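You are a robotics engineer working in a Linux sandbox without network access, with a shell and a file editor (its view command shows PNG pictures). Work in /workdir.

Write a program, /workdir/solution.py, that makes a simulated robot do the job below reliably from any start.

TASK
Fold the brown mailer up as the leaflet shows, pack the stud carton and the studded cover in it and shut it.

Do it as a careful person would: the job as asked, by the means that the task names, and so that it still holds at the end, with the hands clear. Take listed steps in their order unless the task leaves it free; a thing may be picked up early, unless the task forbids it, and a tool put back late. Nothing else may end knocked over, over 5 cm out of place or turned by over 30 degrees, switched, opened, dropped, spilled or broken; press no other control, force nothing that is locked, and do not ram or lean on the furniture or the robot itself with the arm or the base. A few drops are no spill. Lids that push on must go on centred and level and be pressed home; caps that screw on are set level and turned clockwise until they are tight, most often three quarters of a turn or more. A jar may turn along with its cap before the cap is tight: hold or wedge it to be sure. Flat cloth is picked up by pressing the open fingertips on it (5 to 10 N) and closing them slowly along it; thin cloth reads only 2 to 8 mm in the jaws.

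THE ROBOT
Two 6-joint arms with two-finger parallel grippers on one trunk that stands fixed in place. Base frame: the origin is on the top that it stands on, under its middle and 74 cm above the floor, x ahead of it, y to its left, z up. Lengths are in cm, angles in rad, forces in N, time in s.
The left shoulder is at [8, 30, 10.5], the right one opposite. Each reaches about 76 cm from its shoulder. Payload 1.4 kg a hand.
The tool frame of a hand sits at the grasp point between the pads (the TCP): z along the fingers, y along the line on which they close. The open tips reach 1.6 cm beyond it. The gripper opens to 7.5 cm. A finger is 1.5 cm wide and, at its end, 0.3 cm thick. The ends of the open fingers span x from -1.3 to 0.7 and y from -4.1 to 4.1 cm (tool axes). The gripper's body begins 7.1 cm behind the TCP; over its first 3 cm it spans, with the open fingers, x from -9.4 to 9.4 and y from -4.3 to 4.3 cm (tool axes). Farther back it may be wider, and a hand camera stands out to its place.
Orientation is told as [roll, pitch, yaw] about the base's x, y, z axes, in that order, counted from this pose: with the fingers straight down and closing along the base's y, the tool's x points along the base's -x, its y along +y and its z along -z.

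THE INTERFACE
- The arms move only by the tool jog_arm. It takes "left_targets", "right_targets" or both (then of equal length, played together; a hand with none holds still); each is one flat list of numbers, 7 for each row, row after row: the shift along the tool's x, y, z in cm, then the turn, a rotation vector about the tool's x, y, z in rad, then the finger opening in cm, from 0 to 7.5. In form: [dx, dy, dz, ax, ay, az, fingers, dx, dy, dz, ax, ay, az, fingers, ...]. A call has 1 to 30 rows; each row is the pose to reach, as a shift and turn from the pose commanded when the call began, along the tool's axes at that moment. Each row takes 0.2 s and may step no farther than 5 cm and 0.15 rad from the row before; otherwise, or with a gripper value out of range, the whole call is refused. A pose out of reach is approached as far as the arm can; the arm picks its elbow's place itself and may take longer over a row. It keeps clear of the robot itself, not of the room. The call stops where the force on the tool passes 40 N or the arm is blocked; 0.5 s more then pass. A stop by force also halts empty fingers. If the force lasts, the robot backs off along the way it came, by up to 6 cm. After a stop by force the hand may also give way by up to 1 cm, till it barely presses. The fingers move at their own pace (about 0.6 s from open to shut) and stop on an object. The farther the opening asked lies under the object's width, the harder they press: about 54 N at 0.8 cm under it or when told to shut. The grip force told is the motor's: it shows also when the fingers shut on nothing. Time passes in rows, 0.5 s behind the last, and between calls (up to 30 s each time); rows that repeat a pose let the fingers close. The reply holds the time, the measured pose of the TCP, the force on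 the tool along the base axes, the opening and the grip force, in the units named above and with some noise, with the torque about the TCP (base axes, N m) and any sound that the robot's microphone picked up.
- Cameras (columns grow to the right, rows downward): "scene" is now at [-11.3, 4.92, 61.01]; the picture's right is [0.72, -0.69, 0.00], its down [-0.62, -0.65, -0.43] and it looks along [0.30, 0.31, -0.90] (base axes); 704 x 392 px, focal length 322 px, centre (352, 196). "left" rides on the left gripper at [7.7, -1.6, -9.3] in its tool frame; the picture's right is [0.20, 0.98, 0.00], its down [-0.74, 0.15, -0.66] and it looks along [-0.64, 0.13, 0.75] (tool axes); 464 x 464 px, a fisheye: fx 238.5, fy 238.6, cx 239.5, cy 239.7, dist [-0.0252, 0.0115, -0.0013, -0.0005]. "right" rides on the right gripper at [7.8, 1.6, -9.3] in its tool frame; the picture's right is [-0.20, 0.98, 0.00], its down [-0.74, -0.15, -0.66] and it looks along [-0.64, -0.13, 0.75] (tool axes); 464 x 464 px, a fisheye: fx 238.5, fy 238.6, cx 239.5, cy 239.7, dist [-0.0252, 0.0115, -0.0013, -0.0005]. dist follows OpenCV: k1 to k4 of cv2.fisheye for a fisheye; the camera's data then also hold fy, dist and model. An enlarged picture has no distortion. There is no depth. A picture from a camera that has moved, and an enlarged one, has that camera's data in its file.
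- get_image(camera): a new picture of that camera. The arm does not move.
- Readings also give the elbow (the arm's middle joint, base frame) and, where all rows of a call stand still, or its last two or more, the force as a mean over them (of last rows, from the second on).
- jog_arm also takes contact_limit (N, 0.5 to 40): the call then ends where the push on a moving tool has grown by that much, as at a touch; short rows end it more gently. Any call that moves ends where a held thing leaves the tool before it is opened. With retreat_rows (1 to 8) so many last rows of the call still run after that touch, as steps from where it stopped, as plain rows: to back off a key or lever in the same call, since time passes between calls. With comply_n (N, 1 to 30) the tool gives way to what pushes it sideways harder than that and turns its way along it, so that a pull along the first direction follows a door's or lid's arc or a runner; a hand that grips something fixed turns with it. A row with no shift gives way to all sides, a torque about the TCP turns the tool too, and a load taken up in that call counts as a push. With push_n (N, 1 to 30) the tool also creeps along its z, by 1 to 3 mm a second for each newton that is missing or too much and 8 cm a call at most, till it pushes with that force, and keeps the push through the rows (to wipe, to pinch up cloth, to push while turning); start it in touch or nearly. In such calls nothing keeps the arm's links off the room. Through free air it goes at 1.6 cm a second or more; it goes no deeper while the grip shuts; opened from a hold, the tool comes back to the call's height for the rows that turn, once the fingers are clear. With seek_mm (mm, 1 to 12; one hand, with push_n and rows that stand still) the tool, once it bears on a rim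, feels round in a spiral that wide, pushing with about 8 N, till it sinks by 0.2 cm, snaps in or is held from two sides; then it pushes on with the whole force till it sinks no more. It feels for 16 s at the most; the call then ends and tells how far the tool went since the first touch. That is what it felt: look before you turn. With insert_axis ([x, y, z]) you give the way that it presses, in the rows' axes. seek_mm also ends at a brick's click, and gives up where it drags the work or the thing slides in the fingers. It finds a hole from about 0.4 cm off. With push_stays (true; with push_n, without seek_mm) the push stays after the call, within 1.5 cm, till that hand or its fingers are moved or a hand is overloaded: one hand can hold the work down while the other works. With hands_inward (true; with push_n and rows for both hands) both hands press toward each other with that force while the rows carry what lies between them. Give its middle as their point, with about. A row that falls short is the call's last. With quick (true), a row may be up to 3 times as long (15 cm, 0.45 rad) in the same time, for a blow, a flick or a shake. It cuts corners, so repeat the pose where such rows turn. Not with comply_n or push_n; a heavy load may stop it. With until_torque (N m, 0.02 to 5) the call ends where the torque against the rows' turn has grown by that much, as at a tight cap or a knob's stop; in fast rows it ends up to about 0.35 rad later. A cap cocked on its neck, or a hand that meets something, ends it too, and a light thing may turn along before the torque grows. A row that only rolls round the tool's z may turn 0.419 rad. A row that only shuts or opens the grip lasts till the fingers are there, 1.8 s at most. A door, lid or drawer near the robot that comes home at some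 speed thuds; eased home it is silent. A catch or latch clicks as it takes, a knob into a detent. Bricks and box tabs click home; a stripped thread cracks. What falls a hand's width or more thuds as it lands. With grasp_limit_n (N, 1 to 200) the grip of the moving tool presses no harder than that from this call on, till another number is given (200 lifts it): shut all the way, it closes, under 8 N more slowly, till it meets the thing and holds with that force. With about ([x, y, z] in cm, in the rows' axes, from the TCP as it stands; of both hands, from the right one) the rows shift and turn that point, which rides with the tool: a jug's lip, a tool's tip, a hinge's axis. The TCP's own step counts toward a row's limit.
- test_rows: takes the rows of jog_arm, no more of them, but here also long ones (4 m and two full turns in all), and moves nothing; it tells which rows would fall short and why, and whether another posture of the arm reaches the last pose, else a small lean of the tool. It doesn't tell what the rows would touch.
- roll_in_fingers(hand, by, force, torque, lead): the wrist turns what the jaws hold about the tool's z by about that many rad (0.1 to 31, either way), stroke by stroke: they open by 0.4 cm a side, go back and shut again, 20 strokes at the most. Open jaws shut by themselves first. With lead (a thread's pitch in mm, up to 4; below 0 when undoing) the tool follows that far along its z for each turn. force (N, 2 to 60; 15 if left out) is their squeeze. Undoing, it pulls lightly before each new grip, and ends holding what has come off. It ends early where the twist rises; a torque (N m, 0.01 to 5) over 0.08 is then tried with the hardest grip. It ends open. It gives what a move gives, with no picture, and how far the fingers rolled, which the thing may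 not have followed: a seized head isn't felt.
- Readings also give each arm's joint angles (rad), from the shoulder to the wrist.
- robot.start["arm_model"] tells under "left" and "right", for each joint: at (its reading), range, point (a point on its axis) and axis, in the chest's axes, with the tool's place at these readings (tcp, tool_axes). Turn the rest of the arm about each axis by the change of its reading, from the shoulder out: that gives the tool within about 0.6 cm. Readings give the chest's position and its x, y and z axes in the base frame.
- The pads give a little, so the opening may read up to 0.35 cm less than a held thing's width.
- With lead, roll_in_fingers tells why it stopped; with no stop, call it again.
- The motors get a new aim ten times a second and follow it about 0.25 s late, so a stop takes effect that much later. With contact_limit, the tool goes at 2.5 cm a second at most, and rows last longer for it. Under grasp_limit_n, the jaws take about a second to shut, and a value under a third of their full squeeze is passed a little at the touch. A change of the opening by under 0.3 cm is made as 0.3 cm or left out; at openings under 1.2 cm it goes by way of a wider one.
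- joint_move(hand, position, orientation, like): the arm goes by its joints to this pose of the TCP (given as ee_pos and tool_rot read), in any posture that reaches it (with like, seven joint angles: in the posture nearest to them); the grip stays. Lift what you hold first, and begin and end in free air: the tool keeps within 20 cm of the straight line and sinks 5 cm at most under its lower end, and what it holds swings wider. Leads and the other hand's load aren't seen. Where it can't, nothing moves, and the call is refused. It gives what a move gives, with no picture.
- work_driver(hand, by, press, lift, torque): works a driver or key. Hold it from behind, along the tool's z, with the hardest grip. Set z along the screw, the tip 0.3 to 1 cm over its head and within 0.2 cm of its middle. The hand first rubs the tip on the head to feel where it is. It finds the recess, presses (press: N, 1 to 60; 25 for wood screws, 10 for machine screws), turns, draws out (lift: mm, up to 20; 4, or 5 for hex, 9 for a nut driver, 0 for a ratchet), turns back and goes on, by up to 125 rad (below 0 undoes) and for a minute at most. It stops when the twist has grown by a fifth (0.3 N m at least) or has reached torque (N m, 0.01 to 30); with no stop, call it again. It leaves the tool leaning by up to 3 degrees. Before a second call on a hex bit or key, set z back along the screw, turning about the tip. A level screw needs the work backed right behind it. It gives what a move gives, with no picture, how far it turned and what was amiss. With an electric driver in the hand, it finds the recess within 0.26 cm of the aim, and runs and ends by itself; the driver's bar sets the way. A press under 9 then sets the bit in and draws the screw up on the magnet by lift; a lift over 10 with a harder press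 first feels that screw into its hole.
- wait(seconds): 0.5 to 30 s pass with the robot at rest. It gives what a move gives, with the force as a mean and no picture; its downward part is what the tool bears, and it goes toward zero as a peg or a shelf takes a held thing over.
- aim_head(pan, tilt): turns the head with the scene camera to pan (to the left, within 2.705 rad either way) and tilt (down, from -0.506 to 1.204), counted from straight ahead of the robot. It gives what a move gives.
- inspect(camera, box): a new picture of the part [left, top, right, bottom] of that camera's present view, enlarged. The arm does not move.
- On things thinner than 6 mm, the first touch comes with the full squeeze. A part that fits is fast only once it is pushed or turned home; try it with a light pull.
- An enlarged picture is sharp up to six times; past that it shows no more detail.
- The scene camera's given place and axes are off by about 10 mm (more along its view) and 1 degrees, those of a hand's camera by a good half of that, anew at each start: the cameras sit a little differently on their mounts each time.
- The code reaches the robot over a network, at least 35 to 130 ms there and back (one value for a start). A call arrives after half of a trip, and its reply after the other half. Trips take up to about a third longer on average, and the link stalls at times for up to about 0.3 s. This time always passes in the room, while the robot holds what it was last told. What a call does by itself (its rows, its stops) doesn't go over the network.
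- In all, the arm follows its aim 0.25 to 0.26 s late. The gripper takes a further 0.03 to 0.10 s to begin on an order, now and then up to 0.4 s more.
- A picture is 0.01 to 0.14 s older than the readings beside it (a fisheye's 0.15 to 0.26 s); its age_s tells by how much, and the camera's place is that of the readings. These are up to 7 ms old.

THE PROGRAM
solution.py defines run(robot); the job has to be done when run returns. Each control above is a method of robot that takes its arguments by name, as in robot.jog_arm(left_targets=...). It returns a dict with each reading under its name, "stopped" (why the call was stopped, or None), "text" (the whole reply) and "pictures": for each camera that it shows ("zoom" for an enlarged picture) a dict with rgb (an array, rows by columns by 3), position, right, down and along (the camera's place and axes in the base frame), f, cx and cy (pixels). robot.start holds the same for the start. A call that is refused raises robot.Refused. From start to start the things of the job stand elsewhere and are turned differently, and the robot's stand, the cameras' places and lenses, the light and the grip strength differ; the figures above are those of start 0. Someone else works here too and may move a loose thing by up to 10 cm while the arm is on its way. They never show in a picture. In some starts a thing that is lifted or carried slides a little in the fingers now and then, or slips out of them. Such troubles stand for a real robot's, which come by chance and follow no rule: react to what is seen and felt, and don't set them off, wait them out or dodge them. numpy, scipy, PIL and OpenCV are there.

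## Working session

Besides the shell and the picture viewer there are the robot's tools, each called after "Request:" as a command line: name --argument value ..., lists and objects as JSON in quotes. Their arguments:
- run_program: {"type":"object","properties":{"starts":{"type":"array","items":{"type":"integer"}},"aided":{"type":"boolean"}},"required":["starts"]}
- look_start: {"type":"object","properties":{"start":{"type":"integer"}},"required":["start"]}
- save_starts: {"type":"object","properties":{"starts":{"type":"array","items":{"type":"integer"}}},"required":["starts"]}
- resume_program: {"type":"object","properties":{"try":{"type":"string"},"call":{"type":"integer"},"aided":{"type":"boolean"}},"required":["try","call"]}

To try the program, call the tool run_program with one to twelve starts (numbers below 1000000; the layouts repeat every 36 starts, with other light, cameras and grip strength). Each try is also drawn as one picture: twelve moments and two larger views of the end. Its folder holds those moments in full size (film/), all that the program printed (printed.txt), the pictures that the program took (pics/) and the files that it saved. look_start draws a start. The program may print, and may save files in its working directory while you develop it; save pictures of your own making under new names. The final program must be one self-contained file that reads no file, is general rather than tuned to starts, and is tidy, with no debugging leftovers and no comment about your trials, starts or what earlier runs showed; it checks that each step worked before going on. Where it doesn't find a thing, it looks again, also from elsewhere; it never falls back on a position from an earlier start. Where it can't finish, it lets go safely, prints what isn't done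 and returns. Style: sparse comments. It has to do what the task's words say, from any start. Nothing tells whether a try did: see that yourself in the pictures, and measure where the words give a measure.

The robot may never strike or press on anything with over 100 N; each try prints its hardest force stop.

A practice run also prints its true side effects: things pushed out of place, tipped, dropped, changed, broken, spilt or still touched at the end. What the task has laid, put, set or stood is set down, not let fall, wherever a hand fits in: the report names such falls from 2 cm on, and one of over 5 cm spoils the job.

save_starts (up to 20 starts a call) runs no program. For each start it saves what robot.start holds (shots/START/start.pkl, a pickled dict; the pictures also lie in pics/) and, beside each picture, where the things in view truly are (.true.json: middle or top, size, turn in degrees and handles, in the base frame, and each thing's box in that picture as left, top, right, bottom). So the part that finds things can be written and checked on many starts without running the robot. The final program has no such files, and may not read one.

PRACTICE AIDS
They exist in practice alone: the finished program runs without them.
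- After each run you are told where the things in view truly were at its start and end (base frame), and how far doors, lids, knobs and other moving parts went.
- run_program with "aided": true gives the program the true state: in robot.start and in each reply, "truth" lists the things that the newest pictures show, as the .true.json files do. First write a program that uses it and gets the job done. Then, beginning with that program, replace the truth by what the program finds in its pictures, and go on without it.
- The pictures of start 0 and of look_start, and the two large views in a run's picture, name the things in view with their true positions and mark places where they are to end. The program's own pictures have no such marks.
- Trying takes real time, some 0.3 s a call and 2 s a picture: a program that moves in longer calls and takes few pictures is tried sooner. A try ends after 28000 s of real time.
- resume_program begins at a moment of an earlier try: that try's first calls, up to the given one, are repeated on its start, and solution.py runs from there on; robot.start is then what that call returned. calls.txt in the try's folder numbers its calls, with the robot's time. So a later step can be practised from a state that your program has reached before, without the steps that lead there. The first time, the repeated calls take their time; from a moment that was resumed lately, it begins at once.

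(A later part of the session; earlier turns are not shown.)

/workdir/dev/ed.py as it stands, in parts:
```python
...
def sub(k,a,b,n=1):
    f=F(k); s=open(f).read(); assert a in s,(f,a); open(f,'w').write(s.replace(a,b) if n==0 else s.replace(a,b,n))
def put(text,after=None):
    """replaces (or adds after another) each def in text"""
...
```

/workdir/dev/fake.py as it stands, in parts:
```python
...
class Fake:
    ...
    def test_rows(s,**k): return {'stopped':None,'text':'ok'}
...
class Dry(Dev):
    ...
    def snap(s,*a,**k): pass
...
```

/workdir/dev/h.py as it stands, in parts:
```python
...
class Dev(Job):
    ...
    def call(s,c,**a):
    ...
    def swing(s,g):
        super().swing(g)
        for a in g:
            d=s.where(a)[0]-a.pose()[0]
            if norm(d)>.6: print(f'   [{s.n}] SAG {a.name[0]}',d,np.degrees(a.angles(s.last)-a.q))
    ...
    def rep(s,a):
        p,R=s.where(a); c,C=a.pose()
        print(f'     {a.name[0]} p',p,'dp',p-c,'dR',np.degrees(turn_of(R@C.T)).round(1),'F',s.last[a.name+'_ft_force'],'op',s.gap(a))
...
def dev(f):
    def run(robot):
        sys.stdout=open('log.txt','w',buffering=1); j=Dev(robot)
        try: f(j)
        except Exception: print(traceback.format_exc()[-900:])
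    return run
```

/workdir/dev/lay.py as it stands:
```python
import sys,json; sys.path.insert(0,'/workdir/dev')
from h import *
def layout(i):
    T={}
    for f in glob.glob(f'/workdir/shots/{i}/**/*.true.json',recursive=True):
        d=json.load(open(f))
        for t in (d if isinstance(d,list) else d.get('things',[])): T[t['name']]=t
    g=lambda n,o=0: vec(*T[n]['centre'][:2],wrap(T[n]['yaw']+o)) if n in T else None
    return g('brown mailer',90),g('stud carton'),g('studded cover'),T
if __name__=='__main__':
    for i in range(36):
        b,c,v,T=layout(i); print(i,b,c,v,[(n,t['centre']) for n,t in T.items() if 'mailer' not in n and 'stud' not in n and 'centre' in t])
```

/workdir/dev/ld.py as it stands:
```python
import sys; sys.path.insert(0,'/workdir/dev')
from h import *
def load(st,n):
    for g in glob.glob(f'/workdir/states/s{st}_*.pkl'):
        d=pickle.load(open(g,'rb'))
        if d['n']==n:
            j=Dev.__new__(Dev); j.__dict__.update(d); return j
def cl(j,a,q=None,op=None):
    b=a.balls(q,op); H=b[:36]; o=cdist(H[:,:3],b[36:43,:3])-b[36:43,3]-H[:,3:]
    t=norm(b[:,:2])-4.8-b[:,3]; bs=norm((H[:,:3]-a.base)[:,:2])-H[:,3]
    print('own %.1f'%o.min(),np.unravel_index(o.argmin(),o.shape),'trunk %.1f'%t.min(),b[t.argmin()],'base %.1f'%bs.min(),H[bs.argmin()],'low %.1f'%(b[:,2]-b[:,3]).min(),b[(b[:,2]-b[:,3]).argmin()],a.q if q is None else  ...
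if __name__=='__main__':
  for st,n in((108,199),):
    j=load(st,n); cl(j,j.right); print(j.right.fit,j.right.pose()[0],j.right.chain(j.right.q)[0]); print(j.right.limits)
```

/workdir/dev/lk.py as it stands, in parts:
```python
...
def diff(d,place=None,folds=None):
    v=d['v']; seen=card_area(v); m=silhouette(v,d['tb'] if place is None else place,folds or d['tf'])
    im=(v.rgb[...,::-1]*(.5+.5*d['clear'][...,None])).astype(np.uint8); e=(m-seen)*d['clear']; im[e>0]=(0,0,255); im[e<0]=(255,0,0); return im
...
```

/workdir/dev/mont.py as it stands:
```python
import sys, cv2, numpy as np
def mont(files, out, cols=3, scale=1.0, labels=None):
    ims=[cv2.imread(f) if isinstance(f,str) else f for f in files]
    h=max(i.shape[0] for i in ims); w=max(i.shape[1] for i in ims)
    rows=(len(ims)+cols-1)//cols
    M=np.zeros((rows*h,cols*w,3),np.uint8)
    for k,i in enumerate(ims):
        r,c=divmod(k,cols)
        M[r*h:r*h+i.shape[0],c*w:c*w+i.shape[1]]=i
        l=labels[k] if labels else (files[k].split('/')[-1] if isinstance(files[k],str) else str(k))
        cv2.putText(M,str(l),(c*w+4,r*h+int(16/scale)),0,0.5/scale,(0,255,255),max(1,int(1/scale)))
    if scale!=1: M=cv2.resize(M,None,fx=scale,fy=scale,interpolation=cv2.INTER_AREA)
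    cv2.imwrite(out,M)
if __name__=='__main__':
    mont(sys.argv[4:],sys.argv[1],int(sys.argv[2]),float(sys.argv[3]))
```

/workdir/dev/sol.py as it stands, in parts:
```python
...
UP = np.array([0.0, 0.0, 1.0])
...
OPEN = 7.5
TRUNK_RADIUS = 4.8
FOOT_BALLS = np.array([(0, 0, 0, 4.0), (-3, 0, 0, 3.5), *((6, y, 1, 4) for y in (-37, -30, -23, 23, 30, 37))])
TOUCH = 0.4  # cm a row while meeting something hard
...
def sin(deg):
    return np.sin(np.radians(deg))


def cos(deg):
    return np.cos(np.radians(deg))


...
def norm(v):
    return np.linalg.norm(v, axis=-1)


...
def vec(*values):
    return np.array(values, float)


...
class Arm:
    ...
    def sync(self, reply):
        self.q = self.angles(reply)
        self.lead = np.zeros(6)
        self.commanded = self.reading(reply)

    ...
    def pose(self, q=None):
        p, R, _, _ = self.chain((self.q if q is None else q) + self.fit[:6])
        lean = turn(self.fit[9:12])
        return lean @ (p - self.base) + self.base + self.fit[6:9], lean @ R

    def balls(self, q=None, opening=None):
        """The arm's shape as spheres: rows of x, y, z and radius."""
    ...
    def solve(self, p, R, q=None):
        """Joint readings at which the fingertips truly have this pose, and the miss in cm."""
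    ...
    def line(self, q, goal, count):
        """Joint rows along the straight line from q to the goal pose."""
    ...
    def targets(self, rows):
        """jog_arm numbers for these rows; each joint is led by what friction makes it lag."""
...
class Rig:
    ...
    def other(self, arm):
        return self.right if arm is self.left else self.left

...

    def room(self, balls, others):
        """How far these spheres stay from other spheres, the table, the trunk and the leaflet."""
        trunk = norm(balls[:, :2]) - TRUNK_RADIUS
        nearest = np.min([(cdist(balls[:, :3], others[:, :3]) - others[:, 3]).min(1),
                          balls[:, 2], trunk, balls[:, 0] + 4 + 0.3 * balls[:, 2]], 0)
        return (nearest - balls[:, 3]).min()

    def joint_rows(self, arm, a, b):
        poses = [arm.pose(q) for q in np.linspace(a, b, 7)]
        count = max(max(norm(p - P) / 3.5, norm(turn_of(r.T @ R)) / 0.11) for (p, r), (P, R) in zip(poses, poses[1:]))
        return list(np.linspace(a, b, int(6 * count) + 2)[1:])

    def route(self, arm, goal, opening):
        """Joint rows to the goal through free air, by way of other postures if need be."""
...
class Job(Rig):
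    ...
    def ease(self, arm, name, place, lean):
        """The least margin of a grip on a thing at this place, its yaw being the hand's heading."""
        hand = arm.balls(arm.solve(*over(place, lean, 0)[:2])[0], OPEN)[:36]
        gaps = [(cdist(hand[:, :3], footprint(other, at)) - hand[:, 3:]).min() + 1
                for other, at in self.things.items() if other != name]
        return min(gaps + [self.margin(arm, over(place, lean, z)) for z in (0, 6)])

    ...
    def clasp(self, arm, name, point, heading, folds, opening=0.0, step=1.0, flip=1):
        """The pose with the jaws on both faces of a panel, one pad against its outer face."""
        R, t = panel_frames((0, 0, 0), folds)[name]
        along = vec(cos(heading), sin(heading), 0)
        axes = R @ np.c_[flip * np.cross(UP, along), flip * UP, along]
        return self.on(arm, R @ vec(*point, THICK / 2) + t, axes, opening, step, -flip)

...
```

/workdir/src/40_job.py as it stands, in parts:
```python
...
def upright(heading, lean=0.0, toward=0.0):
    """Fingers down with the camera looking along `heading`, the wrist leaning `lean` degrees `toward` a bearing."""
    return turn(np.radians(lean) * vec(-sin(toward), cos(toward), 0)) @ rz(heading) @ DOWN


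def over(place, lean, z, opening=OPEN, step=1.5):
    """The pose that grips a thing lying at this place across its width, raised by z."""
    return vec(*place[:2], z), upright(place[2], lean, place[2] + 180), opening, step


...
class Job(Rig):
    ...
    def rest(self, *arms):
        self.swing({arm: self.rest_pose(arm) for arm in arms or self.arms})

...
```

```bash
cd /workdir; cat > /tmp/b.py <<'E'
import sys; sys.path.insert(0,'/workdir/dev')
from ld import *
j=load(132,83); print(j.things,j.box)
pl=j.things['cover']
for a in j.arms:
  for flip in(0,180):
    for off in(-2,0,2):
      p=pl+flip*UP+off*vec(cos(pl[2]),sin(pl[2]),0)
      print(a.name,flip,off,[round(float(j.ease(a,'cover',p,l)),1) for l in(-38,-30,-15,0,15,27,38,45)])
a=j.left
for z in(6,4,0): cl(j,a,a.solve(*over(vec(.6,-16.9,25),-30,z)[:2])[0],7.5)
print(j.right.balls()[36:39])
j=load(108,199); a=j.right; a.fit*=0
for x in(25,27,30):
  for y in(-1,-2,-3):
    j.box=vec(x,y,0); out=[]
    for ang,sh in((66,(-5.9,0,1.6)),(66,(-5.9,0,-1.55)),(50,(-1.7,0,-1.1)),(42,(-.7,0,-1))):
      for op in ((7.5,0) if ang==42 else (7.5,)):
        p,R,*_=j.clasp(a,'front',(-8.6,6.5),-30,{'front':ang},op); q,m=a.solve(p+sh,R)
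        b=a.balls(q,op); H=b[:36]; o=cdist(H[:,:3],b[36:43,:3])-b[36:43,3]-H[:,3:]; t=norm(b[:,:2])-4.8-b[:,3]
        out.append('%.1f/%.1f/%.2f'%(o.min(),t.min(),q[2]))
    print(x,y,*out)
E
python /tmp/b.py
cat > solution.py <<'E'
import sys; sys.path.insert(0,'/workdir/dev')
from h import *
def main(j):
    a=j.right
    def raw(goal,n=12):
        r=j.call('jog_arm',right_targets=a.targets([(q,7.5) for q in a.line(a.q,goal,n)])); print(r['text'][:900].replace('\n',' | ') if 'reach' in r['text'] else '',{k:v for k,v in r.items() if k not in j.robot.start}); j.rep(a)
    j.swing({a:(vec(24,-8,12),upright(60),7.5)}); j.rep(a)
    raw((vec(7,-5,12),upright(60)))
    raw((vec(24,-8,12),upright(60)))
    raw((vec(24,-8,13),upright(60)),2)
run=dev(main)
E
```

```text
{'cover': array([ -0.04, -17.92,  25.  ]), 'carton': array([30.62, 32.1 , 61.  ])} [  23.27  -36.99 -155.32]
left 0 -2 [0.1, -1.0, -3.4, -15.3, -259.7, -312.4, -343.7, -362.2]
left 0 0 [1.4, 0.3, -2.2, -4.9, -165.1, -323.7, -353.9, -371.7]
left 0 2 [2.6, 1.6, -0.9, -3.7, -187.4, -299.5, -351.5, -369.1]
left 180 -2 [-295.8, -261.3, -206.0, -161.9, -8.4, -6.1, -4.3, -3.1]
left 180 0 [-300.0, -267.9, -217.8, -145.5, -7.3, -5.1, -3.1, -1.9]
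left 180 2 [-305.4, -275.7, -230.2, -97.2, -6.2, -4.0, -1.9, -0.6]
right 0 -2 [-0.2, -0.4, -0.7, -1.3, -4.8, -7.1, -115.8, -177.6]
right 0 0 [0.9, 0.5, -0.1, -0.6, -3.0, -5.4, -65.9, -137.1]
right 0 2 [1.6, 1.9, 1.0, 0.2, -1.2, -3.6, -8.2, -86.4]
right 180 -2 [-16.4, -14.3, -9.3, -4.5, -1.8, -0.8, -45.2, -101.4]
right 180 0 [-14.5, -12.3, -7.0, -2.7, -0.9, -10.2, -83.1, -140.5]
right 180 2 [-12.6, -10.3, -4.6, -0.9, -0.9, -27.9, -120.3, -173.9]
own 23.8 (np.int64(31), np.int64(6)) trunk 1.8 [10.34  2.05 33.09  3.9 ] base 35.9 [ 9.26 -7.18  8.1   1.4 ] low 5.8 [ -0.63 -13.17   6.31   0.5 ] [1.42 0.57 1.48 0.93 1.07 1.89]
own 24.3 (np.int64(31), np.int64(6)) trunk 1.8 [10.41  1.59 31.94  3.9 ] base 35.9 [ 9.26 -7.18  6.1   1.4 ] low 3.8 [ -0.63 -13.17   4.31   0.5 ] [1.42 0.59 1.53 0.86 1.07 1.89]
own 25.3 (np.int64(31), np.int64(6)) trunk 1.9 [10.57  0.55 29.46  3.9 ] base 35.9 [ 9.26 -7.18  2.1   1.4 ] low -0.2 [ -0.63 -13.17   0.31   0.5 ] [1.42 0.65 1.61 0.73 1.07 1.89]
[[  5.89 -30.67  10.3    3.8 ]
 [  6.53 -31.1   14.64   3.8 ]
 [  7.17 -31.54  18.97   3.8 ]]
25 -1 2.8/0.7/2.55 3.2/0.7/2.66 4.5/1.1/2.74 4.7/-0.2/2.79 4.9/-2.1/2.82
25 -2 2.0/1.2/2.57 2.5/1.2/2.68 3.8/1.8/2.76 4.1/0.6/2.81 4.3/-1.2/2.85
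25 -3 1.2/1.9/2.59 1.8/1.9/2.71 3.2/2.6/2.79 3.5/1.5/2.84 3.7/-0.2/2.88
27 -1 4.0/2.5/2.55 4.3/2.5/2.66 5.7/3.4/2.74 5.9/2.0/2.81 5.7/-0.6/2.85
27 -2 3.2/2.9/2.57 3.6/2.9/2.68 5.1/4.0/2.77 5.3/2.7/2.83 5.2/0.2/2.89
27 -3 2.6/3.5/2.59 3.0/3.5/2.70 4.6/4.4/2.80 4.8/3.5/2.86 4.6/1.0/2.91
30 -1 6.0/5.3/2.53 6.3/5.3/2.64 7.9/6.4/2.74 8.0/5.4/2.82 7.4/2.5/2.88
30 -2 5.4/5.7/2.56 5.7/5.7/2.66 7.4/6.7/2.77 7.5/6.0/2.84 6.9/3.2/2.92
30 -3 4.8/6.1/2.58 5.2/6.1/2.69 6.9/7.1/2.79 7.1/6.7/2.87 6.4/4.0/2.95
```

Request:
run_program --starts '[0]' --aided true

```text
start 0: the program ran to its end; ended at 10 s after 4 calls; force stops 0; side effects: none; picture: runs/090_start0/film.png
truly, at the start (base frame, cm): brown mailer middle [20.1, 1.5, 0.2], turned 77.0 degrees; stud carton middle [19.0, 47.0, 1.0], turned 67.0 degrees; brown mailer inside top [19.7, 1.6, 0.3], turned 77.0 degrees; studded cover middle [1.9, 53.4, 0.9], turned -77.0 degrees; brown mailer right inner wall middle [24.7, 21.6, 0.2], turned to 0.0 degrees (shut 90.0, open 0.0); brown mailer right front ear middle [31.9, 12.4, 0.2], turned to -0.0 degrees (shut 90.0, open 0.0); brown mailer right wall top middle [24.0, 18.4, 0.2], turned to 0.0 degrees (shut 90.0, open 0.0); brown mailer left front ear middle [26.0, -13.4, 0.2], turned to -0.0 degrees (shut 90.0, open 0.0); brown mailer right outer wall middle [23.2, 15.1, 0.2], turned to 0.0 degrees (shut 90.0, open 0.0); brown mailer left inner wall middle [15.5, -18.6, 0.2], turned to 0.0 degrees (shut 90.0, open 0.0); brown mailer left wall top middle [16.2, -15.3, 0.2], turned to 0.0 degrees (shut 90.0, open 0.0); brown mailer right back ear middle [14.2, 16.5, 0.2], turned to 0.0 degrees (shut 90.0, open 0.0); brown mailer left outer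 wall middle [17.0, -12.0, 0.2], turned to 0.0 degrees (shut 90.0, open 0.0); brown mailer front wall middle [29.0, -0.5, 0.2], turned to 0.0 degrees (shut 90.0, open 0.0); brown mailer right lid wing middle [4.9, 17.3, 0.2], turned to 0.0 degrees (shut 90.0, open 0.0); brown mailer left back ear middle [8.3, -9.3, 0.2], turned to 0.0 degrees (shut 90.0, open 0.0)
truly, at the end (base frame, cm): brown mailer middle [20.1, 1.5, 0.2], turned 77.0 degrees; stud carton middle [19.0, 47.0, 1.0], turned 67.0 degrees; brown mailer inside top [19.7, 1.6, 0.3], turned 77.0 degrees; studded cover middle [1.9, 53.4, 0.9], turned -77.0 degrees; brown mailer left front ear middle [26.0, -13.4, 0.2], turned to -0.0 degrees (shut 90.0, open 0.0); brown mailer left outer wall middle [17.0, -12.0, 0.2], turned to 0.0 degrees (shut 90.0, open 0.0); brown mailer front wall middle [29.0, -0.5, 0.2], turned to 0.0 degrees (shut 90.0, open 0.0); brown mailer left wall top middle [16.2, -15.3, 0.2], turned to 0.0 degrees (shut 90.0, open 0.0); brown mailer left inner wall middle [15.5, -18.6, 0.2], turned to 0.0 degrees (shut 90.0, open 0.0); brown mailer right inner wall middle [24.7, 21.6, 0.2], turned to 0.0 degrees (shut 90.0, open 0.0); brown mailer left back ear middle [8.3, -9.3, 0.2], turned to 0.0 degrees (shut 90.0, open 0.0); brown mailer right front ear middle [31.9, 12.4, 0.2], turned to -0.0 degrees (shut 90.0, open 0.0); brown mailer right wall top middle [24.0, 18.4, 0.2], turned to 0.0 degrees (shut 90.0, open 0.0); brown mailer back wall middle [11.1, 3.6, 0.2], turned to -0.0 degrees (shut 90.0, open 0.0); brown mailer right outer wall middle [23.2, 15.1, 0.2], turned to 0.0 degrees (shut 90.0, open 0.0); brown mailer left lid wing middle [-0.5, -6.0, 0.2], turned to 0.0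 degrees (shut 90.0, open 0.0)
truly, parts that move: brown mailer right inner wall turns from 90 (shut) to 0 (open) degrees: 0 at the start, 0 to 0 on the way, 0 at the end; brown mailer right front ear turns from 90 (shut) to 0 (open) degrees: -0 at the start, -0 to -0 on the way, -0 at the end; brown mailer right wall top turns from 90 (shut) to 0 (open) degrees: 0 at the start, 0 to 0 on the way, 0 at the end; brown mailer left front ear turns from 90 (shut) to 0 (open) degrees: -0 at the start, -0 to -0 on the way, -0 at the end; brown mailer right outer wall turns from 90 (shut) to 0 (open) degrees: 0 at the start, 0 to 0 on the way, 0 at the end; brown mailer left inner wall turns from 90 (shut) to 0 (open) degrees: 0 at the start, 0 to 0 on the way, 0 at the end; brown mailer left wall top turns from 90 (shut) to 0 (open) degrees: 0 at the start, 0 to 0 on the way, 0 at the end; brown mailer right back ear turns from 90 (shut) to 0 (open) degrees: 0 at the start, 0 to 0 on the way, 0 at the end
```

```bash
cd /workdir; cut -c1-900 runs/090_start0/log.txt
```

```text
     r p [23.98 -8.06 11.79] dp [-0.01 -0.06 -0.21] dR [-0.2  0.3 -0.1] F [2.8, 2.6, 1.0] op 7.49
 {"right joints allow a turn about the tool's z of": [1.571, -0.698]}
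     r p [ 7.01 -5.04 11.96] dp [ 0.01 -0.04 -0.04] dR [-0.3  0.3  0.2] F [1.8, 2.8, 0.2] op 7.49
 {"right joints allow a turn about the tool's z of": [2.269, -1.92]}
     r p [24.13 -8.03 12.02] dp [ 0.13 -0.03  0.02] dR [ 0.1 -0.1 -0.2] F [-2.5, -3.1, -2.3] op 7.49
 {"right joints allow a turn about the tool's z of": [2.269, -1.92]}
     r p [24.12 -8.13 13.08] dp [ 0.13 -0.13  0.08] dR [ 0.1 -0.1 -0.2] F [-2.0, -2.2, -1.6] op 7.49
```

```bash
cd /workdir; cat > solution.py <<'E'
import sys; sys.path.insert(0,'/workdir/dev')
from h import *
import copy
def main(j):
    rg=np.random.default_rng(0); out=[]; j.rest()
    for a in j.arms:
        j.swing({a:(vec(22,10*a.side,12),upright(-50*a.side),7.5)})
        n=0
        while n<110:
            p=rg.uniform([-3,-20,1],[16,20,16]); R=upright(rg.uniform(-180,180),rg.uniform(0,45),rg.uniform(0,360))
            b=copy.deepcopy(a)
            try: rows=b.line(b.q,(p,R),30)
            except Failed: continue
            if norm(b.pose(rows[-1])[0]-p)>.05 or np.abs(np.diff(rows,axis=0)).max()>.2: continue
            B=b.balls(rows[-1])
            if (norm(B[:,:2])-B[:,3]).min()>5: continue
            r=j.robot.test_rows(**{a.name+'_targets':b.targets([(q,7.5) for q in rows])}); n+=1
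            out.append((a.name,rows,[b.balls(q) for q in rows],j.other(a).balls(),r['text']))
        if a is j.left: j.rest(a)
    pickle.dump(out,open('probe.pkl','wb'))
    o=[o for o in out if o[0]=='right' and 'row 30' in o[4] or o[0]=='right' and 'body' in o[4]][0]
    q0=a.q
    for rows in(o[1],o[1][-1:]*2,o[1][::-1][1:]+[q0]):
        r=j.call('jog_arm',right_targets=a.targets([(q,7.5) for q in rows])); print([l[:600] for l in r['text'].split('\n') if 'reach' in l]); j.rep(a)
run=dev(main)
E
```

```text
(no output)
```

Request:
run_program --starts '[0]' --aided true

```text
start 0: the program ran to its end; ended at 75 s after 228 calls; force stops 0; side effects: none; picture: runs/091_start0/film.png
truly, at the start (base frame, cm): brown mailer middle [20.1, 1.5, 0.2], turned 77.0 degrees; stud carton middle [19.0, 47.0, 1.0], turned 67.0 degrees; brown mailer inside top [19.7, 1.6, 0.3], turned 77.0 degrees; studded cover middle [1.9, 53.4, 0.9], turned -77.0 degrees; brown mailer right inner wall middle [24.7, 21.6, 0.2], turned to 0.0 degrees (shut 90.0, open 0.0); brown mailer right front ear middle [31.9, 12.4, 0.2], turned to -0.0 degrees (shut 90.0, open 0.0); brown mailer right wall top middle [24.0, 18.4, 0.2], turned to 0.0 degrees (shut 90.0, open 0.0); brown mailer left front ear middle [26.0, -13.4, 0.2], turned to -0.0 degrees (shut 90.0, open 0.0); brown mailer right outer wall middle [23.2, 15.1, 0.2], turned to 0.0 degrees (shut 90.0, open 0.0); brown mailer left inner wall middle [15.5, -18.6, 0.2], turned to 0.0 degrees (shut 90.0, open 0.0); brown mailer left wall top middle [16.2, -15.3, 0.2], turned to 0.0 degrees (shut 90.0, open 0.0); brown mailer right back ear middle [14.2, 16.5, 0.2], turned to 0.0 degrees (shut 90.0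, open 0.0); brown mailer left outer wall middle [17.0, -12.0, 0.2], turned to 0.0 degrees (shut 90.0, open 0.0); brown mailer front wall middle [29.0, -0.5, 0.2], turned to 0.0 degrees (shut 90.0, open 0.0); brown mailer right lid wing middle [4.9, 17.3, 0.2], turned to 0.0 degrees (shut 90.0, open 0.0); brown mailer left back ear middle [8.3, -9.3, 0.2], turned to 0.0 degrees (shut 90.0, open 0.0)
truly, at the end (base frame, cm): brown mailer middle [20.1, 1.5, 0.2], turned 77.0 degrees; stud carton middle [19.0, 47.0, 1.0], turned 67.0 degrees; brown mailer inside top [19.7, 1.6, 0.3], turned 77.0 degrees; studded cover middle [1.9, 53.4, 0.9], turned -77.0 degrees; brown mailer left inner wall middle [15.5, -18.6, 0.2], turned to 0.0 degrees (shut 90.0, open 0.0); brown mailer left wall top middle [16.2, -15.3, 0.2], turned to 0.0 degrees (shut 90.0, open 0.0); brown mailer left front ear middle [26.0, -13.4, 0.2], turned to -0.0 degrees (shut 90.0, open 0.0); brown mailer left outer wall middle [17.0, -12.0, 0.2], turned to 0.0 degrees (shut 90.0, open 0.0); brown mailer left back ear middle [8.3, -9.3, 0.2], turned to 0.0 degrees (shut 90.0, open 0.0); brown mailer right inner wall middle [24.7, 21.6, 0.2], turned to 0.0 degrees (shut 90.0, open 0.0); brown mailer front wall middle [29.0, -0.5, 0.2], turned to 0.0 degrees (shut 90.0, open 0.0); brown mailer right wall top middle [24.0, 18.4, 0.2], turned to 0.0 degrees (shut 90.0, open 0.0); brown mailer left lid wing middle [-0.5, -6.0, 0.2], turned to 0.0 degrees (shut 90.0, open 0.0); brown mailer back wall middle [11.1, 3.6, 0.2], turned to -0.0 degrees (shut 90.0, open 0.0); brown mailer right outer wall middle [23.2, 15.1, 0.2], turned to 0.0 degrees (shut 90.0, open 0.0); brown mailer right back ear middle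 [14.2, 16.5, 0.2], turned to 0.0 degrees (shut 90.0, open 0.0)
truly, parts that move: brown mailer right inner wall turns from 90 (shut) to 0 (open) degrees: 0 at the start, 0 to 0 on the way, 0 at the end; brown mailer right front ear turns from 90 (shut) to 0 (open) degrees: -0 at the start, -0 to -0 on the way, -0 at the end; brown mailer right wall top turns from 90 (shut) to 0 (open) degrees: 0 at the start, 0 to 0 on the way, 0 at the end; brown mailer left front ear turns from 90 (shut) to 0 (open) degrees: -0 at the start, -0 to -0 on the way, -0 at the end; brown mailer right outer wall turns from 90 (shut) to 0 (open) degrees: 0 at the start, 0 to 0 on the way, 0 at the end; brown mailer left inner wall turns from 90 (shut) to 0 (open) degrees: 0 at the start, 0 to 0 on the way, 0 at the end; brown mailer left wall top turns from 90 (shut) to 0 (open) degrees: 0 at the start, 0 to 0 on the way, 0 at the end; brown mailer right back ear turns from 90 (shut) to 0 (open) degrees: 0 at the start, 0 to 0 on the way, 0 at the end
```

```bash
cd /workdir; cut -c1-700 runs/091_start0/log.txt; cat > /tmp/c.py <<'E'
import sys; sys.path.insert(0,'/workdir/dev')
from h import *
o=pickle.load(open('/workdir/runs/091_start0/probe.pkl','rb'))
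print([x[4][:300] for x in o if 'body' in x[4]][0]); print([x[4][:100] for x in o if 'body' not in x[4]][0])
free=[];hit=[]
for n,rows,B,O,t in o:
    m=re.search(r'rows? (\d+)',t); k=int(m[1])-1 if m and 'short' in t else 30
    free+=B[:k]
    if k<30 and 'body' in t: hit.append((n,B[k],O))
F=np.vstack(free); print(len(free),len(hit))
for z in range(0,48,3):
    row=[]
    for b in(-90,-60,-30,0,30,60,90):
        s=F[(F[:,2]>=z)&(F[:,2]<z+3)&(np.abs(np.degrees(np.arctan2(F[:,1],F[:,0]))-b)<15)]
        row.append('%5.1f'%(norm(s[:,:2])-s[:,3]).min() if len(s) else '    -')
    print('%2d'%z,*row)
L=[]
for n,b,O in hit:
    t=norm(b[:,:2])-b[:,3]; i=t.argmin(); H=b[:36]
    L.append((t[i],n[0],i,b[i],(cdist(H[:,:3],b[36:43,:3])-b[36:43,3]-H[:,3:]).min(),(cdist(b[:,:3],O[:,:3])-O[:,3]-b[:,3:]).min()))
L.sort(key=lambda l:-l[0])
for l in L[:26]: print('%.1f'%l[0],*l[1:3],l[3].round(0),'own %.1f other %.1f'%l[4:])
print(np.round([l[0] for l in L[26:]],1))
E
python /tmp/c.py
```

```text
   [6] TXT ["right hand out of reach, approached as far as the arm can: row 20 (row 20: the arm would meet the robot's body; short by 0.7 cm and 0.052 rad)"]
["right hand out of reach, approached as far as the arm can: row 20 (row 20: the arm would meet the robot's body; short by 0.7 cm and 0.052 rad)"]
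     r p [ 8.77 -4.27  7.54] dp [ 7.67 -3.4   2.37] dR [ -0.4   0.9 -31.8] F [0.7, 0.7, 1.4] op 7.49
[]
     r p [ 8.77 -4.27  7.54] dp [ 7.67 -3.4   2.37] dR [ -0.4   0.9 -31.8] F [0.3, 0.2, 1.5] op 7.49
[]
     r p [ 21.69 -23.51  13.98] dp [ -0.31 -13.51   1.98] dR [ -1.3   1.  -31.7] F [0.4, 1.3, -1.3] op 7.49
left hand would fall short: row 28, 29, 30 (row 28: the arm would meet the robot's body; short by 0.5 cm and 0.052 rad; another posture of the arm reaches the last pose)
every row is in reach
5732 118
 0  13.5  10.8  10.7   8.0  11.8   6.9  14.0
 3   9.5   5.3   6.6   5.2   5.2   5.1   5.9
 6   5.0   3.2   3.5   4.1   2.7   3.5   4.1
 9   2.2   1.7   1.3   1.5   1.2   2.7   2.0
12   1.3   0.2   0.2   0.1   0.1   0.6   0.8
15  -0.1  -0.4  -0.2  -1.1  -1.4  -0.5  -0.7
18  -0.3  -0.5  -1.6  -1.0  -1.4  -0.8  -0.4
21  -1.1  -1.2  -0.7  -2.8  -0.8  -0.9  -0.9
24  -1.1  -1.8  -2.9  -1.6  -2.5  -1.3  -2.6
27  -2.6  -2.8  -2.5  -2.3  -3.2  -3.3  -2.6
30  -2.9  -2.2  -3.7  -3.0  -3.6  -1.7  -1.7
33  -1.8  -2.6  -2.4  -2.6  -3.1  -3.0  -2.7
36  -1.1  -1.5  -1.5  -2.9  -2.3  -3.6   3.3
39  -0.6  -0.7  -0.6  -2.5  -2.0   0.7   9.8
42  18.1  18.4     -     -     -  18.2  18.2
45     -     -     -     -     -     -     -
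4.1 l 15 [ 6.  1. 12.  2.] own 10.2 other 21.9
3.6 l 35 [ 1. -6. 19.  2.] own 18.5 other 16.3
3.4 r 51 [ 7.  0. 32.  4.] own 24.9 other 5.4
3.0 l 13 [ 5.  0. 12.  2.] own 13.6 other 21.4
2.8 r 12 [ 4.  2. 14.  2.] own 12.3 other 16.1
2.5 r 2 [ 2. -3. 10.  1.] own 10.8 other 26.6
2.4 l 34 [ 1.  3. 18.  1.] own 13.6 other 17.0
2.2 r 34 [-1. -3. 26.  1.] own 13.1 other 20.7
2.2 l 13 [ 3. -2. 13.  2.] own 14.4 other 16.6
1.9 r 0 [ 2.  1. 11.  0.] own 10.4 other 12.8
1.9 l 61 [ 6.  0. 30.  4.] own 12.6 other 25.4
1.7 l 50 [ 5. -1. 34.  4.] own 20.5 other 1.8
1.7 r 18 [ 3.  0. 10.  1.] own 4.8 other 17.0
1.5 l 34 [ 0.  2. 21.  1.] own 15.9 other 18.9
1.4 l 52 [ 5. -0. 34.  4.] own 12.3 other 9.7
1.3 r 52 [ 5. -1. 30.  4.] own 26.0 other 8.8
1.2 l 61 [ 5.  2. 29.  4.] own 10.1 other 26.7
1.2 r 35 [ 3.  2. 11.  2.] own 20.6 other 6.2
1.1 l 29 [ 2.  2. 14.  2.] own 5.6 other 21.1
1.1 r 61 [-4. -3. 20.  4.] own 5.6 other 29.4
1.0 l 19 [ 2. -1. 11.  1.] own 5.6 other 16.1
1.0 l 35 [-1.  3. 16.  2.] own 19.0 other 14.9
1.0 r 14 [ 2. -1. 12.  2.] own 8.5 other 18.9
0.9 l 19 [ 2. -0. 12.  1.] own 8.1 other 17.4
0.9 l 35 [-2.  2. 22.  2.] own 16.2 other 22.0
0.9 l 35 [-2.  3. 18.  2.] own 15.2 other 17.2
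[ 0.9  0.8  0.8  0.8  0.8  0.7  0.7  0.7  0.6  0.5  0.5  0.5  0.4  0.4  0.4  0.3  0.3  0.2  0.2  0.2  0.1  0.1  0.1  0.1  0.1  0.  -0.1 -0.1 -0.1 -0.1 -0.1 -0.1 -0.2 -0.2 -0.2 -0.2 -0.2 -0.3 -0.4
 -0.4 -0.4 -0.4 -0.5 -0.6 -0.6 -0.6 -0.6 -0.6 -0.7 -0.7 -0.7 -0.7 -0.8 -0.8 -0.8 -0.8 -0.9 -0.9 -1.  -1.  -1.  -1.2 -1.2 -1.3 -1.3 -1.3 -1.3 -1.4 -1.4 -1.5 -1.5 -1.5 -1.6 -1.7 -1.7 -1.8 -1.8 -1.8
 -1.8 -2.1 -2.1 -2.2 -2.2 -2.3 -2.5 -2.7 -2.7 -2.7 -2.9 -3.3 -3.4 -3.6]
```

```bash
cd /workdir; cat > solution.py <<'E'
import sys; sys.path.insert(0,'/workdir/dev')
from ld import *
import copy
def main(j):
    a=j.right; a.sync(j.last); j.left.sync(j.last); a.opening=j.gap(a); print(j.last['stopped']); j.rep(a); cl(j,a); j.snap((14,-12,5),25)
    for d in np.vstack([np.eye(3),-np.eye(3)]):
        b=copy.deepcopy(a); p,R=b.pose()
        try: rows=b.line(b.q,(p+6*d,R),24)
        except Failed: continue
        t=j.robot.test_rows(right_targets=b.targets([(q,a.opening) for q in rows]))['text']; m=re.search(r'\(row (\d+).*',t)
        print(d,m and m[0][:90])
        if m: cl(j,a,rows[int(m[1])-1])
    print(a.balls().round(1).tolist()[20:])
run=dev(main)
E
sed -n '196,200p' runs/089_start108/calls.txt; ls states/s108_3[01]*
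```

```text
196 312.1 s inspect
197 313.7 s jog_arm
198 317.5 s jog_arm
199 319.9 s jog_arm
200 322.3 s jog_arm
states/s108_302.6.pkl
states/s108_312.0.pkl
states/s108_317.5.pkl
states/s108_319.9.pkl
```

Request:
resume_program --try "089_start108" --call 199 --aided true

```text
start 108: the program ran to its end; ended at 321 s after 8 calls; force stops 0; side effects: spares box flap is still touched; picture: runs/092_start108/film.png
truly, at the start (base frame, cm): brown mailer middle [20.1, 1.5, 0.2], turned 77.0 degrees; stud carton middle [19.0, 47.0, 1.0], turned 67.0 degrees; brown mailer inside top [19.7, 1.6, 0.3], turned 77.0 degrees; studded cover middle [1.9, 53.4, 0.9], turned -77.0 degrees; brown mailer right inner wall middle [24.7, 21.6, 0.2], turned to 0.0 degrees (shut 90.0, open 0.0); brown mailer right front ear middle [31.9, 12.4, 0.2], turned to -0.0 degrees (shut 90.0, open 0.0); brown mailer right wall top middle [24.0, 18.4, 0.2], turned to 0.0 degrees (shut 90.0, open 0.0); brown mailer left front ear middle [26.0, -13.4, 0.2], turned to -0.0 degrees (shut 90.0, open 0.0); brown mailer right outer wall middle [23.2, 15.1, 0.2], turned to 0.0 degrees (shut 90.0, open 0.0); brown mailer left inner wall middle [15.5, -18.6, 0.2], turned to 0.0 degrees (shut 90.0, open 0.0); brown mailer left wall top middle [16.2, -15.3, 0.2], turned to 0.0 degrees (shut 90.0, open 0.0); brown mailer right back ear middle [14.2, 16.5, 0.2], turned to 0.0 degrees (shut 90.0, open 0.0); brown mailer left outer wall middle [17.0, -12.0, 0.2], turned to 0.0 degrees (shut 90.0, open 0.0); brown mailer front wall middle [29.0, -0.5, 0.2], turned to 0.0 degrees (shut 90.0, open 0.0); brown mailer right lid wing middle [4.9, 17.3, 0.2], turned to 0.0 degrees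 (shut 90.0, open 0.0); brown mailer left back ear middle [8.3, -9.3, 0.2], turned to 0.0 degrees (shut 90.0, open 0.0)
truly, at the end (base frame, cm): brown mailer middle [27.3, -0.5, 2.5], turned -90.0 degrees; stud carton middle [19.0, 47.0, 1.0], turned 67.0 degrees; brown mailer inside top [27.7, -0.5, 2.5], turned -90.0 degrees; studded cover middle [1.9, 53.4, 0.9], turned -77.0 degrees; brown mailer tuck flap middle [53.5, -0.8, -3.7], turned to -0.0 degrees (shut 90.0, open 0.0); brown mailer right front ear middle [18.3, -13.7, 4.4], turned to 0.1 degrees (shut 90.0, open 0.0); brown mailer front wall middle [18.3, -0.5, 4.4], turned to 0.0 degrees (shut 90.0, open 0.0); brown mailer lid middle [45.0, -0.7, -1.6], turned to -1.6 degrees (shut 90.0, open 0.0); brown mailer right outer wall middle [27.1, -14.4, 2.5], turned to -0.0 degrees (shut 90.0, open 0.0); brown mailer right wall top middle [27.1, -17.8, 2.5], turned to 0.3 degrees (shut 90.0, open 0.0); brown mailer left lid wing middle [45.3, 11.3, -1.6], turned to 0.1 degrees (shut 90.0, open 0.0); brown mailer right inner wall middle [27.1, -21.2, 2.5], turned to -0.0 degrees (shut 90.0, open 0.0); brown mailer right lid wing middle [45.1, -12.7, -1.5], turned to 0.9 degrees (shut 90.0, open 0.0); brown mailer back wall middle [36.3, -0.6, 0.5], turned to -0.5 degrees (shut 90.0, open 0.0); brown mailer right back ear middle [36.0, -13.8, 0.6], turned to 0.0 degrees (shut 90.0, open 0.0); brown mailer left front ear middle [18.5, 12.8, 4.3], turned to 0.1 degrees (shut 90.0, open 0.0)
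truly, parts that move: brown mailer right inner wall turns from 90 (shut) to 0 (open) degrees: 0 at the start, 0 to 0 on the way, -0 at the end; brown mailer right front ear turns from 90 (shut) to 0 (open) degrees: -0 at the start, -0 to 0.9 on the way, 0.1 at the end; brown mailer right wall top turns from 90 (shut) to 0 (open) degrees: 0 at the start, 0 to 0.4 on the way, 0.3 at the end; brown mailer left front ear turns from 90 (shut) to 0 (open) degrees: -0 at the start, -5.7 to 0.1 on the way, 0.1 at the end; brown mailer right outer wall turns from 90 (shut) to 0 (open) degrees: 0 at the start, -0.1 to 1 on the way, -0 at the end; brown mailer left inner wall turns from 90 (shut) to 0 (open) degrees: 0 at the start, 0 to 0 on the way, -0 at the end; brown mailer left wall top turns from 90 (shut) to 0 (open) degrees: 0 at the start, 0 to 0.3 on the way, 0.3 at the end; brown mailer right back ear turns from 90 (shut) to 0 (open) degrees: 0 at the start, 0 to 1 on the way, 0 at the end
```

```bash
cd /workdir; head -n -1 runs/092_start108/log.txt | cut -c1-230; python3 dev/mont.py viz/a.png 1 1 runs/092_start108/v*.png
```

```text
None
     r p [20.78 -7.71  3.42] dp [0. 0. 0.] dR [0. 0. 0.] F [0.6, -0.5, 2.5] op 7.5
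own 5.2 (np.int64(35), np.int64(0)) trunk 1.7 [ 7.53 -6.86 21.09  3.7 ] base 10.4 [ 14.64 -20.97   6.73   2.1 ] low 0.5 [17.75 -7.73  0.99  0.5 ] [ 1.54 -0.43  2.77  0.05  2.24 -0.47]
[1. 0. 0.] None
[0. 1. 0.] None
[0. 0. 1.] None
[-1. -0. -0.] (row 10: the arm would meet the robot's body; short by 0.4 cm and 0.0 rad; no clear postur
own 3.8 (np.int64(35), np.int64(0)) trunk -0.9 [ 4.12 -6.41 20.48  3.7 ] base 8.8 [ 12.14 -20.97   6.74   2.1 ] low 0.5 [15.25 -7.74  1.    0.5 ] [ 1.68 -0.41  2.74  0.16  2.33 -0.33]
[-0. -1. -0.] None
[-0. -0. -1.] None
```

View /workdir/viz/a.png

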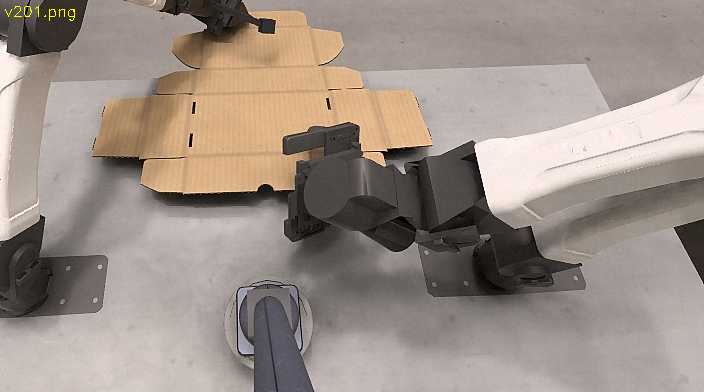

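```bash
cd /workdir; cat > /tmp/c.py <<'E'
import sys; sys.path.insert(0,'/workdir/dev')
from ld import *
o=pickle.load(open('/workdir/runs/091_start0/probe.pkl','rb'))
def parts(b,O):
    b=np.vstack([b[:36],b[47:]]); H=b[:36]
    box=norm(np.maximum(np.abs(np.c_[b[:,0]-6,np.abs(b[:,1])-30,b[:,2]])-(3.7,10,5.3),0))-b[:,3]
    T=np.array([(0,0,2,4.8),(0,0,7,3.3)]); M=np.linspace((0,0,10,1.5),(-10,0,55,1.5),20)
    return [box.min()]+[(cdist(b[:,:3],X[:,:3])-X[:,3]-b[:,3:]).min() for X in(T,M,O)]
def own(b): return (cdist(b[:36,:3],b[36:43,:3])-b[36:43,3]-b[:36,3:]).min()
free=[];hit=[]
for n,rows,B,O,t in o:
    m=re.search(r'rows? (\d+)',t); k=int(m[1])-1 if m and 'short' in t else 30
    free+=[parts(b,O)+[own(b)] for b in B[:k]]
    if k<30 and 'body' in t: hit.append(parts(B[k],O)+[own(B[k])])
free=np.array(free);hit=np.array(hit)
print('box trunk mast other own'); print(np.sort(free,0)[[0,3,10,30]])
for k in range(5): print(k,np.sort(hit[hit.argmin(1)==k,k]).round(1)[::-1][:25])
for st,n,an,f in((108,199,'right',lambda a:(a.pose()[0]-[2.5,0,0],a.pose()[1])),(132,83,'right',lambda a:over(vec(.2,-17.9,25),-30,5)[:2]),(132,83,'left',lambda a:over(vec(0,-17.3,25),-30,6)[:2])):
    j=load(st,n); a=getattr(j,an); q=a.solve(*f(a),a.q if st==108 else None)[0]; a.fit=a.fit*0; print(np.array(parts(a.balls(q),j.other(a).balls())+[own(a.balls(q))]))
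E
python /tmp/c.py
```

```text
box trunk mast other own
[[ 1.   -0.05 -2.95  0.78  0.38]
 [ 1.35  0.21 -2.3   2.12  0.81]
 [ 1.79  0.41 -1.97  2.55  1.17]
 [ 2.65  0.77 -1.22  3.52  2.61]]
0 [1.3 1.3 0.7 0.3 0.3 0.2 0.1]
1 [ 1.   0.7  0.6  0.2  0.1  0.   0.  -0.  -0.1 -0.4 -0.4 -0.6 -0.8 -0.8]
2 [ 0.7  0.6  0.5  0.3  0.3  0.2  0.1  0.   0.  -0.  -0.1 -0.1 -0.1 -0.1 -0.1 -0.1 -0.2 -0.2 -0.2 -0.3 -0.3 -0.3 -0.3 -0.4 -0.4]
3 []
4 []
[-0.27  1.56  3.15 21.39  4.45]
[ 1.26  8.2   9.66 31.75  0.53]
[ 0.53  5.83  7.13  4.92 23.83]
```

```bash
cd /workdir; python - <<'E'
import sys; sys.path.insert(0,'dev')
from ed import *
sub('10','TRUNK_RADIUS = 4.8\n','MAST_BALLS = np.vstack([(0, 0, 2, 5.3), (0, 0, 7, 3.8), np.linspace((0, 0, 10, 2.5), (-10, 0, 55, 2.5), 16)])\n')
put('''
def apart_from(balls, others):
    """The least gap between two sets of spheres, given as rows of x, y, z and radius."""
    return (cdist(balls[:, :3], others[:, :3]) - others[:, 3] - balls[:, 3:]).min()


def body_gap(balls):
    """How far an arm stays from the head's mast, and its hand from its upper arm and both arms' feet."""
    hand, upper_arm = balls[:36], balls[36:43]
    feet = np.abs(np.c_[hand[:, 0] - 6, np.abs(hand[:, 1]) - 30, hand[:, 2]]) - (3.7, 10, 5.3)
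    return min(apart_from(balls, MAST_BALLS), apart_from(hand, upper_arm) - 0.5,
               (norm(np.maximum(feet, 0)) - hand[:, 3]).min() - 1.2)
''',after='between')
put('''
    def room(self, balls, others):
        """How far an arm stays from other spheres, the robot's body, the table and the leaflet."""
        ground = np.minimum(balls[:, 2], balls[:, 0] + 4 + 0.3 * balls[:, 2]) - balls[:, 3]
        return min(apart_from(balls, others), body_gap(balls), ground.min())

    def margin(self, arm, pose):
        """How well a pose keeps from the arm's limits, the robot's body and the leaflet."""
        q, miss = arm.solve(*pose[:2])
        balls = arm.balls(q - arm.fit[:6], OPEN) - [*arm.fit[6:9], 0]  # the robot guards itself by its readings
        return min(4 - 20 * miss, 1 + 10 * np.abs(q - arm.limits).min(), body_gap(balls),
                   (balls[:, 0] + 7 + 0.3 * balls[:, 2] - balls[:, 3]).min())
''')
E
grep -n TRUNK src/*.py dev/*.py; cat dev/t_park.py; cat > /tmp/b.py <<'E'
import sys; sys.path.insert(0,'/workdir/dev')
from ld import *
j=load(108,199); a=j.right; a.fit*=0
for x in(25,27,30):
  for y,yaw in((-1,0),(1,0),(3,0),(-1,6),(1,6),(-1,12)):
    j.box=vec(x,y,yaw); out=[]
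    for ang,sh,op in((66,(-5.9,0,1.6),7.5),(66,(-5.9,0,-1.55),7.5),(50,(-1.7,0,-1.1),7.5),(42,(-.7,0,-1),7.5),(42,(-.7,0,-1),3),(42,(-.7,0,-.7),1.8),(42,(-.7,0,0),0)):
        p,R,*_=j.clasp(a,'front',(-8.6,6.5),-30,{'front':ang},op); q,m=a.solve(p+rz(yaw)@sh,R)
        b=a.balls(q,op); out.append('%4.1f/%4.1f'%(body_gap(b),apart_from(b,MAST_BALLS)))
    print(x,y,yaw,*out,'%.2f'%q[2])
E
python /tmp/b.py
```

```text
dev/des.py:9:def trunk(A): return (norm(A[:,:2])-A[:,3]).min()-TRUNK_RADIUS
dev/des.py:34:           1.5*H(np.minimum(b[:,3]*want,2)-(cdist(b[:,:3],K[i]).min(1)-b[:,3]))[skip:],H(2-(norm(b[:,:2])-b[:,3]-TRUNK_RADIUS)),[H(4-own(arm,b))],[.3*(1+R[2,2])]]
dev/sol.py:19:TRUNK_RADIUS = 4.8
dev/sol.py:271:        trunk = norm(balls[:, :2]) - TRUNK_RADIUS
dev/sol.py:935:                   (norm(balls[:, :2]) - balls[:, 3]).min() - TRUNK_RADIUS - 1,
import sys; sys.path.insert(0,'/workdir/dev')
from lay import *
S0=pickle.load(open('/workdir/shots/0/start.pkl','rb'))
class Rb: start=S0
class P(Job):
    def log(s,*a): s.out.append(f'{a[1][:3]} {a[2][0]} m{a[3]:.1f} l{a[5]} ->{a[6]}')
    def locate_thing(s,n): pass
    def go(s,w,**k):
        (a,way),=w.items(); pts=np.array([x[0] for x in way]); s.out.append(f'(max {pts[:,0].max():.0f},{pts[:,1].max():.0f} m{min(s.margin(a,x) for x in way):.1f})')
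    def transfer(s,arm,n,flip,lean,goal,gate=None): s.haul(arm,n,lean,s.things[n]+[0,0,flip],goal); s.things[n]=goal+np.random.normal(0,[.3,.3,2])
for i in (map(int,sys.argv[1:]) if sys.argv[1:] else range(36)):
    j=P(Rb); j.out=[]; j.box,c,v,_=layout(i); j.things=dict(carton=c,cover=v); j.table=vec(35,max(33.5 if i in(14,17,24,34) else 35 if i in(2,15,16,18,28,29,33) else 40,c[1]+3,v[1]+3)); t=time.time()
    try:
        for n in sorted(THINGS,key=lambda n:-j.things[n][1]): j.park(n)
        j.box=vec(28,-4,0)
        for n in THINGS:
            if j.grips_on(n,[j.left],[36])[0][0]<1: j.shift(n,14)
            m,_,f,l=j.grips_on(n,[j.left],[36])[0]; j.out.append(f'P{m:.1f}'); j.haul(j.left,n,36,j.things[n]+[0,0,f],vec(28,14.5,0)); j.things[n]=vec(28,-8,0)
    except Failed as e: j.out.append('FAILED '+str(e))
    print(i,*j.out,'%.0fs'%(time.time()-t))
25 -1 0  2.3/ 3.6 -0.5/ 2.6  0.5/ 2.9  0.1/ 2.5 -1.7/ 1.9 -2.1/ 1.5 -2.7/ 1.0 2.80
25 1 0  2.6/ 3.0 -0.2/ 2.0  0.7/ 2.3  0.3/ 1.9 -1.3/ 0.5 -1.6/ 0.1 -2.0/-0.5 2.74
25 3 0  2.9/ 2.9  1.0/ 1.8  1.6/ 2.2  1.4/ 1.6 -0.5/-0.5 -1.0/-1.0 -1.7/-1.7 2.67
25 -1 6  2.6/ 5.0  1.0/ 3.9  2.4/ 4.1  2.1/ 3.7  0.4/ 3.7  0.0/ 3.8 -0.6/ 3.7 2.90
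25 1 6  3.3/ 3.9  1.0/ 2.9  2.4/ 3.2  2.1/ 2.7  0.4/ 2.8  0.0/ 2.6 -0.6/ 2.2 2.85
25 -1 12  3.8/ 6.6  3.0/ 5.5  4.3/ 5.6  4.0/ 5.1  1.9/ 5.1  1.5/ 5.3  1.2/ 5.4 2.99
27 -1 0  3.3/ 5.5  0.9/ 4.3  2.3/ 4.7  2.0/ 4.2  0.3/ 4.1 -0.1/ 3.6 -0.7/ 2.9 2.83
27 1 0  3.4/ 4.9  1.1/ 3.7  2.4/ 4.2  2.1/ 3.8  0.5/ 2.9  0.1/ 2.4 -0.5/ 1.7 2.77
27 3 0  4.0/ 4.9  2.0/ 3.7  3.1/ 4.2  2.9/ 3.7  1.5/ 2.0  1.2/ 1.5  0.8/ 0.8 2.70
27 -1 6  4.1/ 6.6  2.8/ 5.4  4.3/ 5.8  4.0/ 5.2  2.2/ 5.2  1.8/ 5.4  1.2/ 5.0 2.93
27 1 6  4.6/ 5.8  2.8/ 4.5  4.3/ 5.0  4.0/ 4.5  2.4/ 4.5  2.0/ 4.3  1.4/ 3.8 2.87
27 -1 12  5.0/ 8.2  3.9/ 6.9  5.2/ 7.2  5.1/ 6.5  3.5/ 6.5  3.1/ 6.6  2.6/ 6.8 3.00
30 -1 0  5.2/ 8.2  3.6/ 6.9  5.1/ 7.5  4.9/ 6.8  3.3/ 6.7  2.9/ 6.3  2.3/ 5.8 2.86
30 1 0  5.3/ 7.9  3.7/ 6.5  5.2/ 7.2  5.0/ 6.4  3.4/ 6.1  3.0/ 5.7  2.4/ 5.2 2.79
30 3 0  5.8/ 7.6  4.3/ 6.5  5.7/ 7.1  5.5/ 6.4  4.0/ 5.7  3.6/ 5.2  3.1/ 4.5 2.72
30 -1 6  6.5/ 9.1  5.6/ 7.9  7.2/ 8.4  6.8/ 7.7  4.7/ 7.7  4.3/ 7.6  3.8/ 7.2 2.94
30 1 6  6.9/ 8.5  5.6/ 7.2  7.2/ 7.8  7.0/ 7.1  5.4/ 7.1  5.0/ 6.7  4.4/ 6.3 2.88
30 -1 12  6.3/10.3  5.4/ 9.2  7.2/ 9.6  7.1/ 8.9  5.1/ 8.9  4.8/ 9.0  4.5/ 8.8 3.00
```

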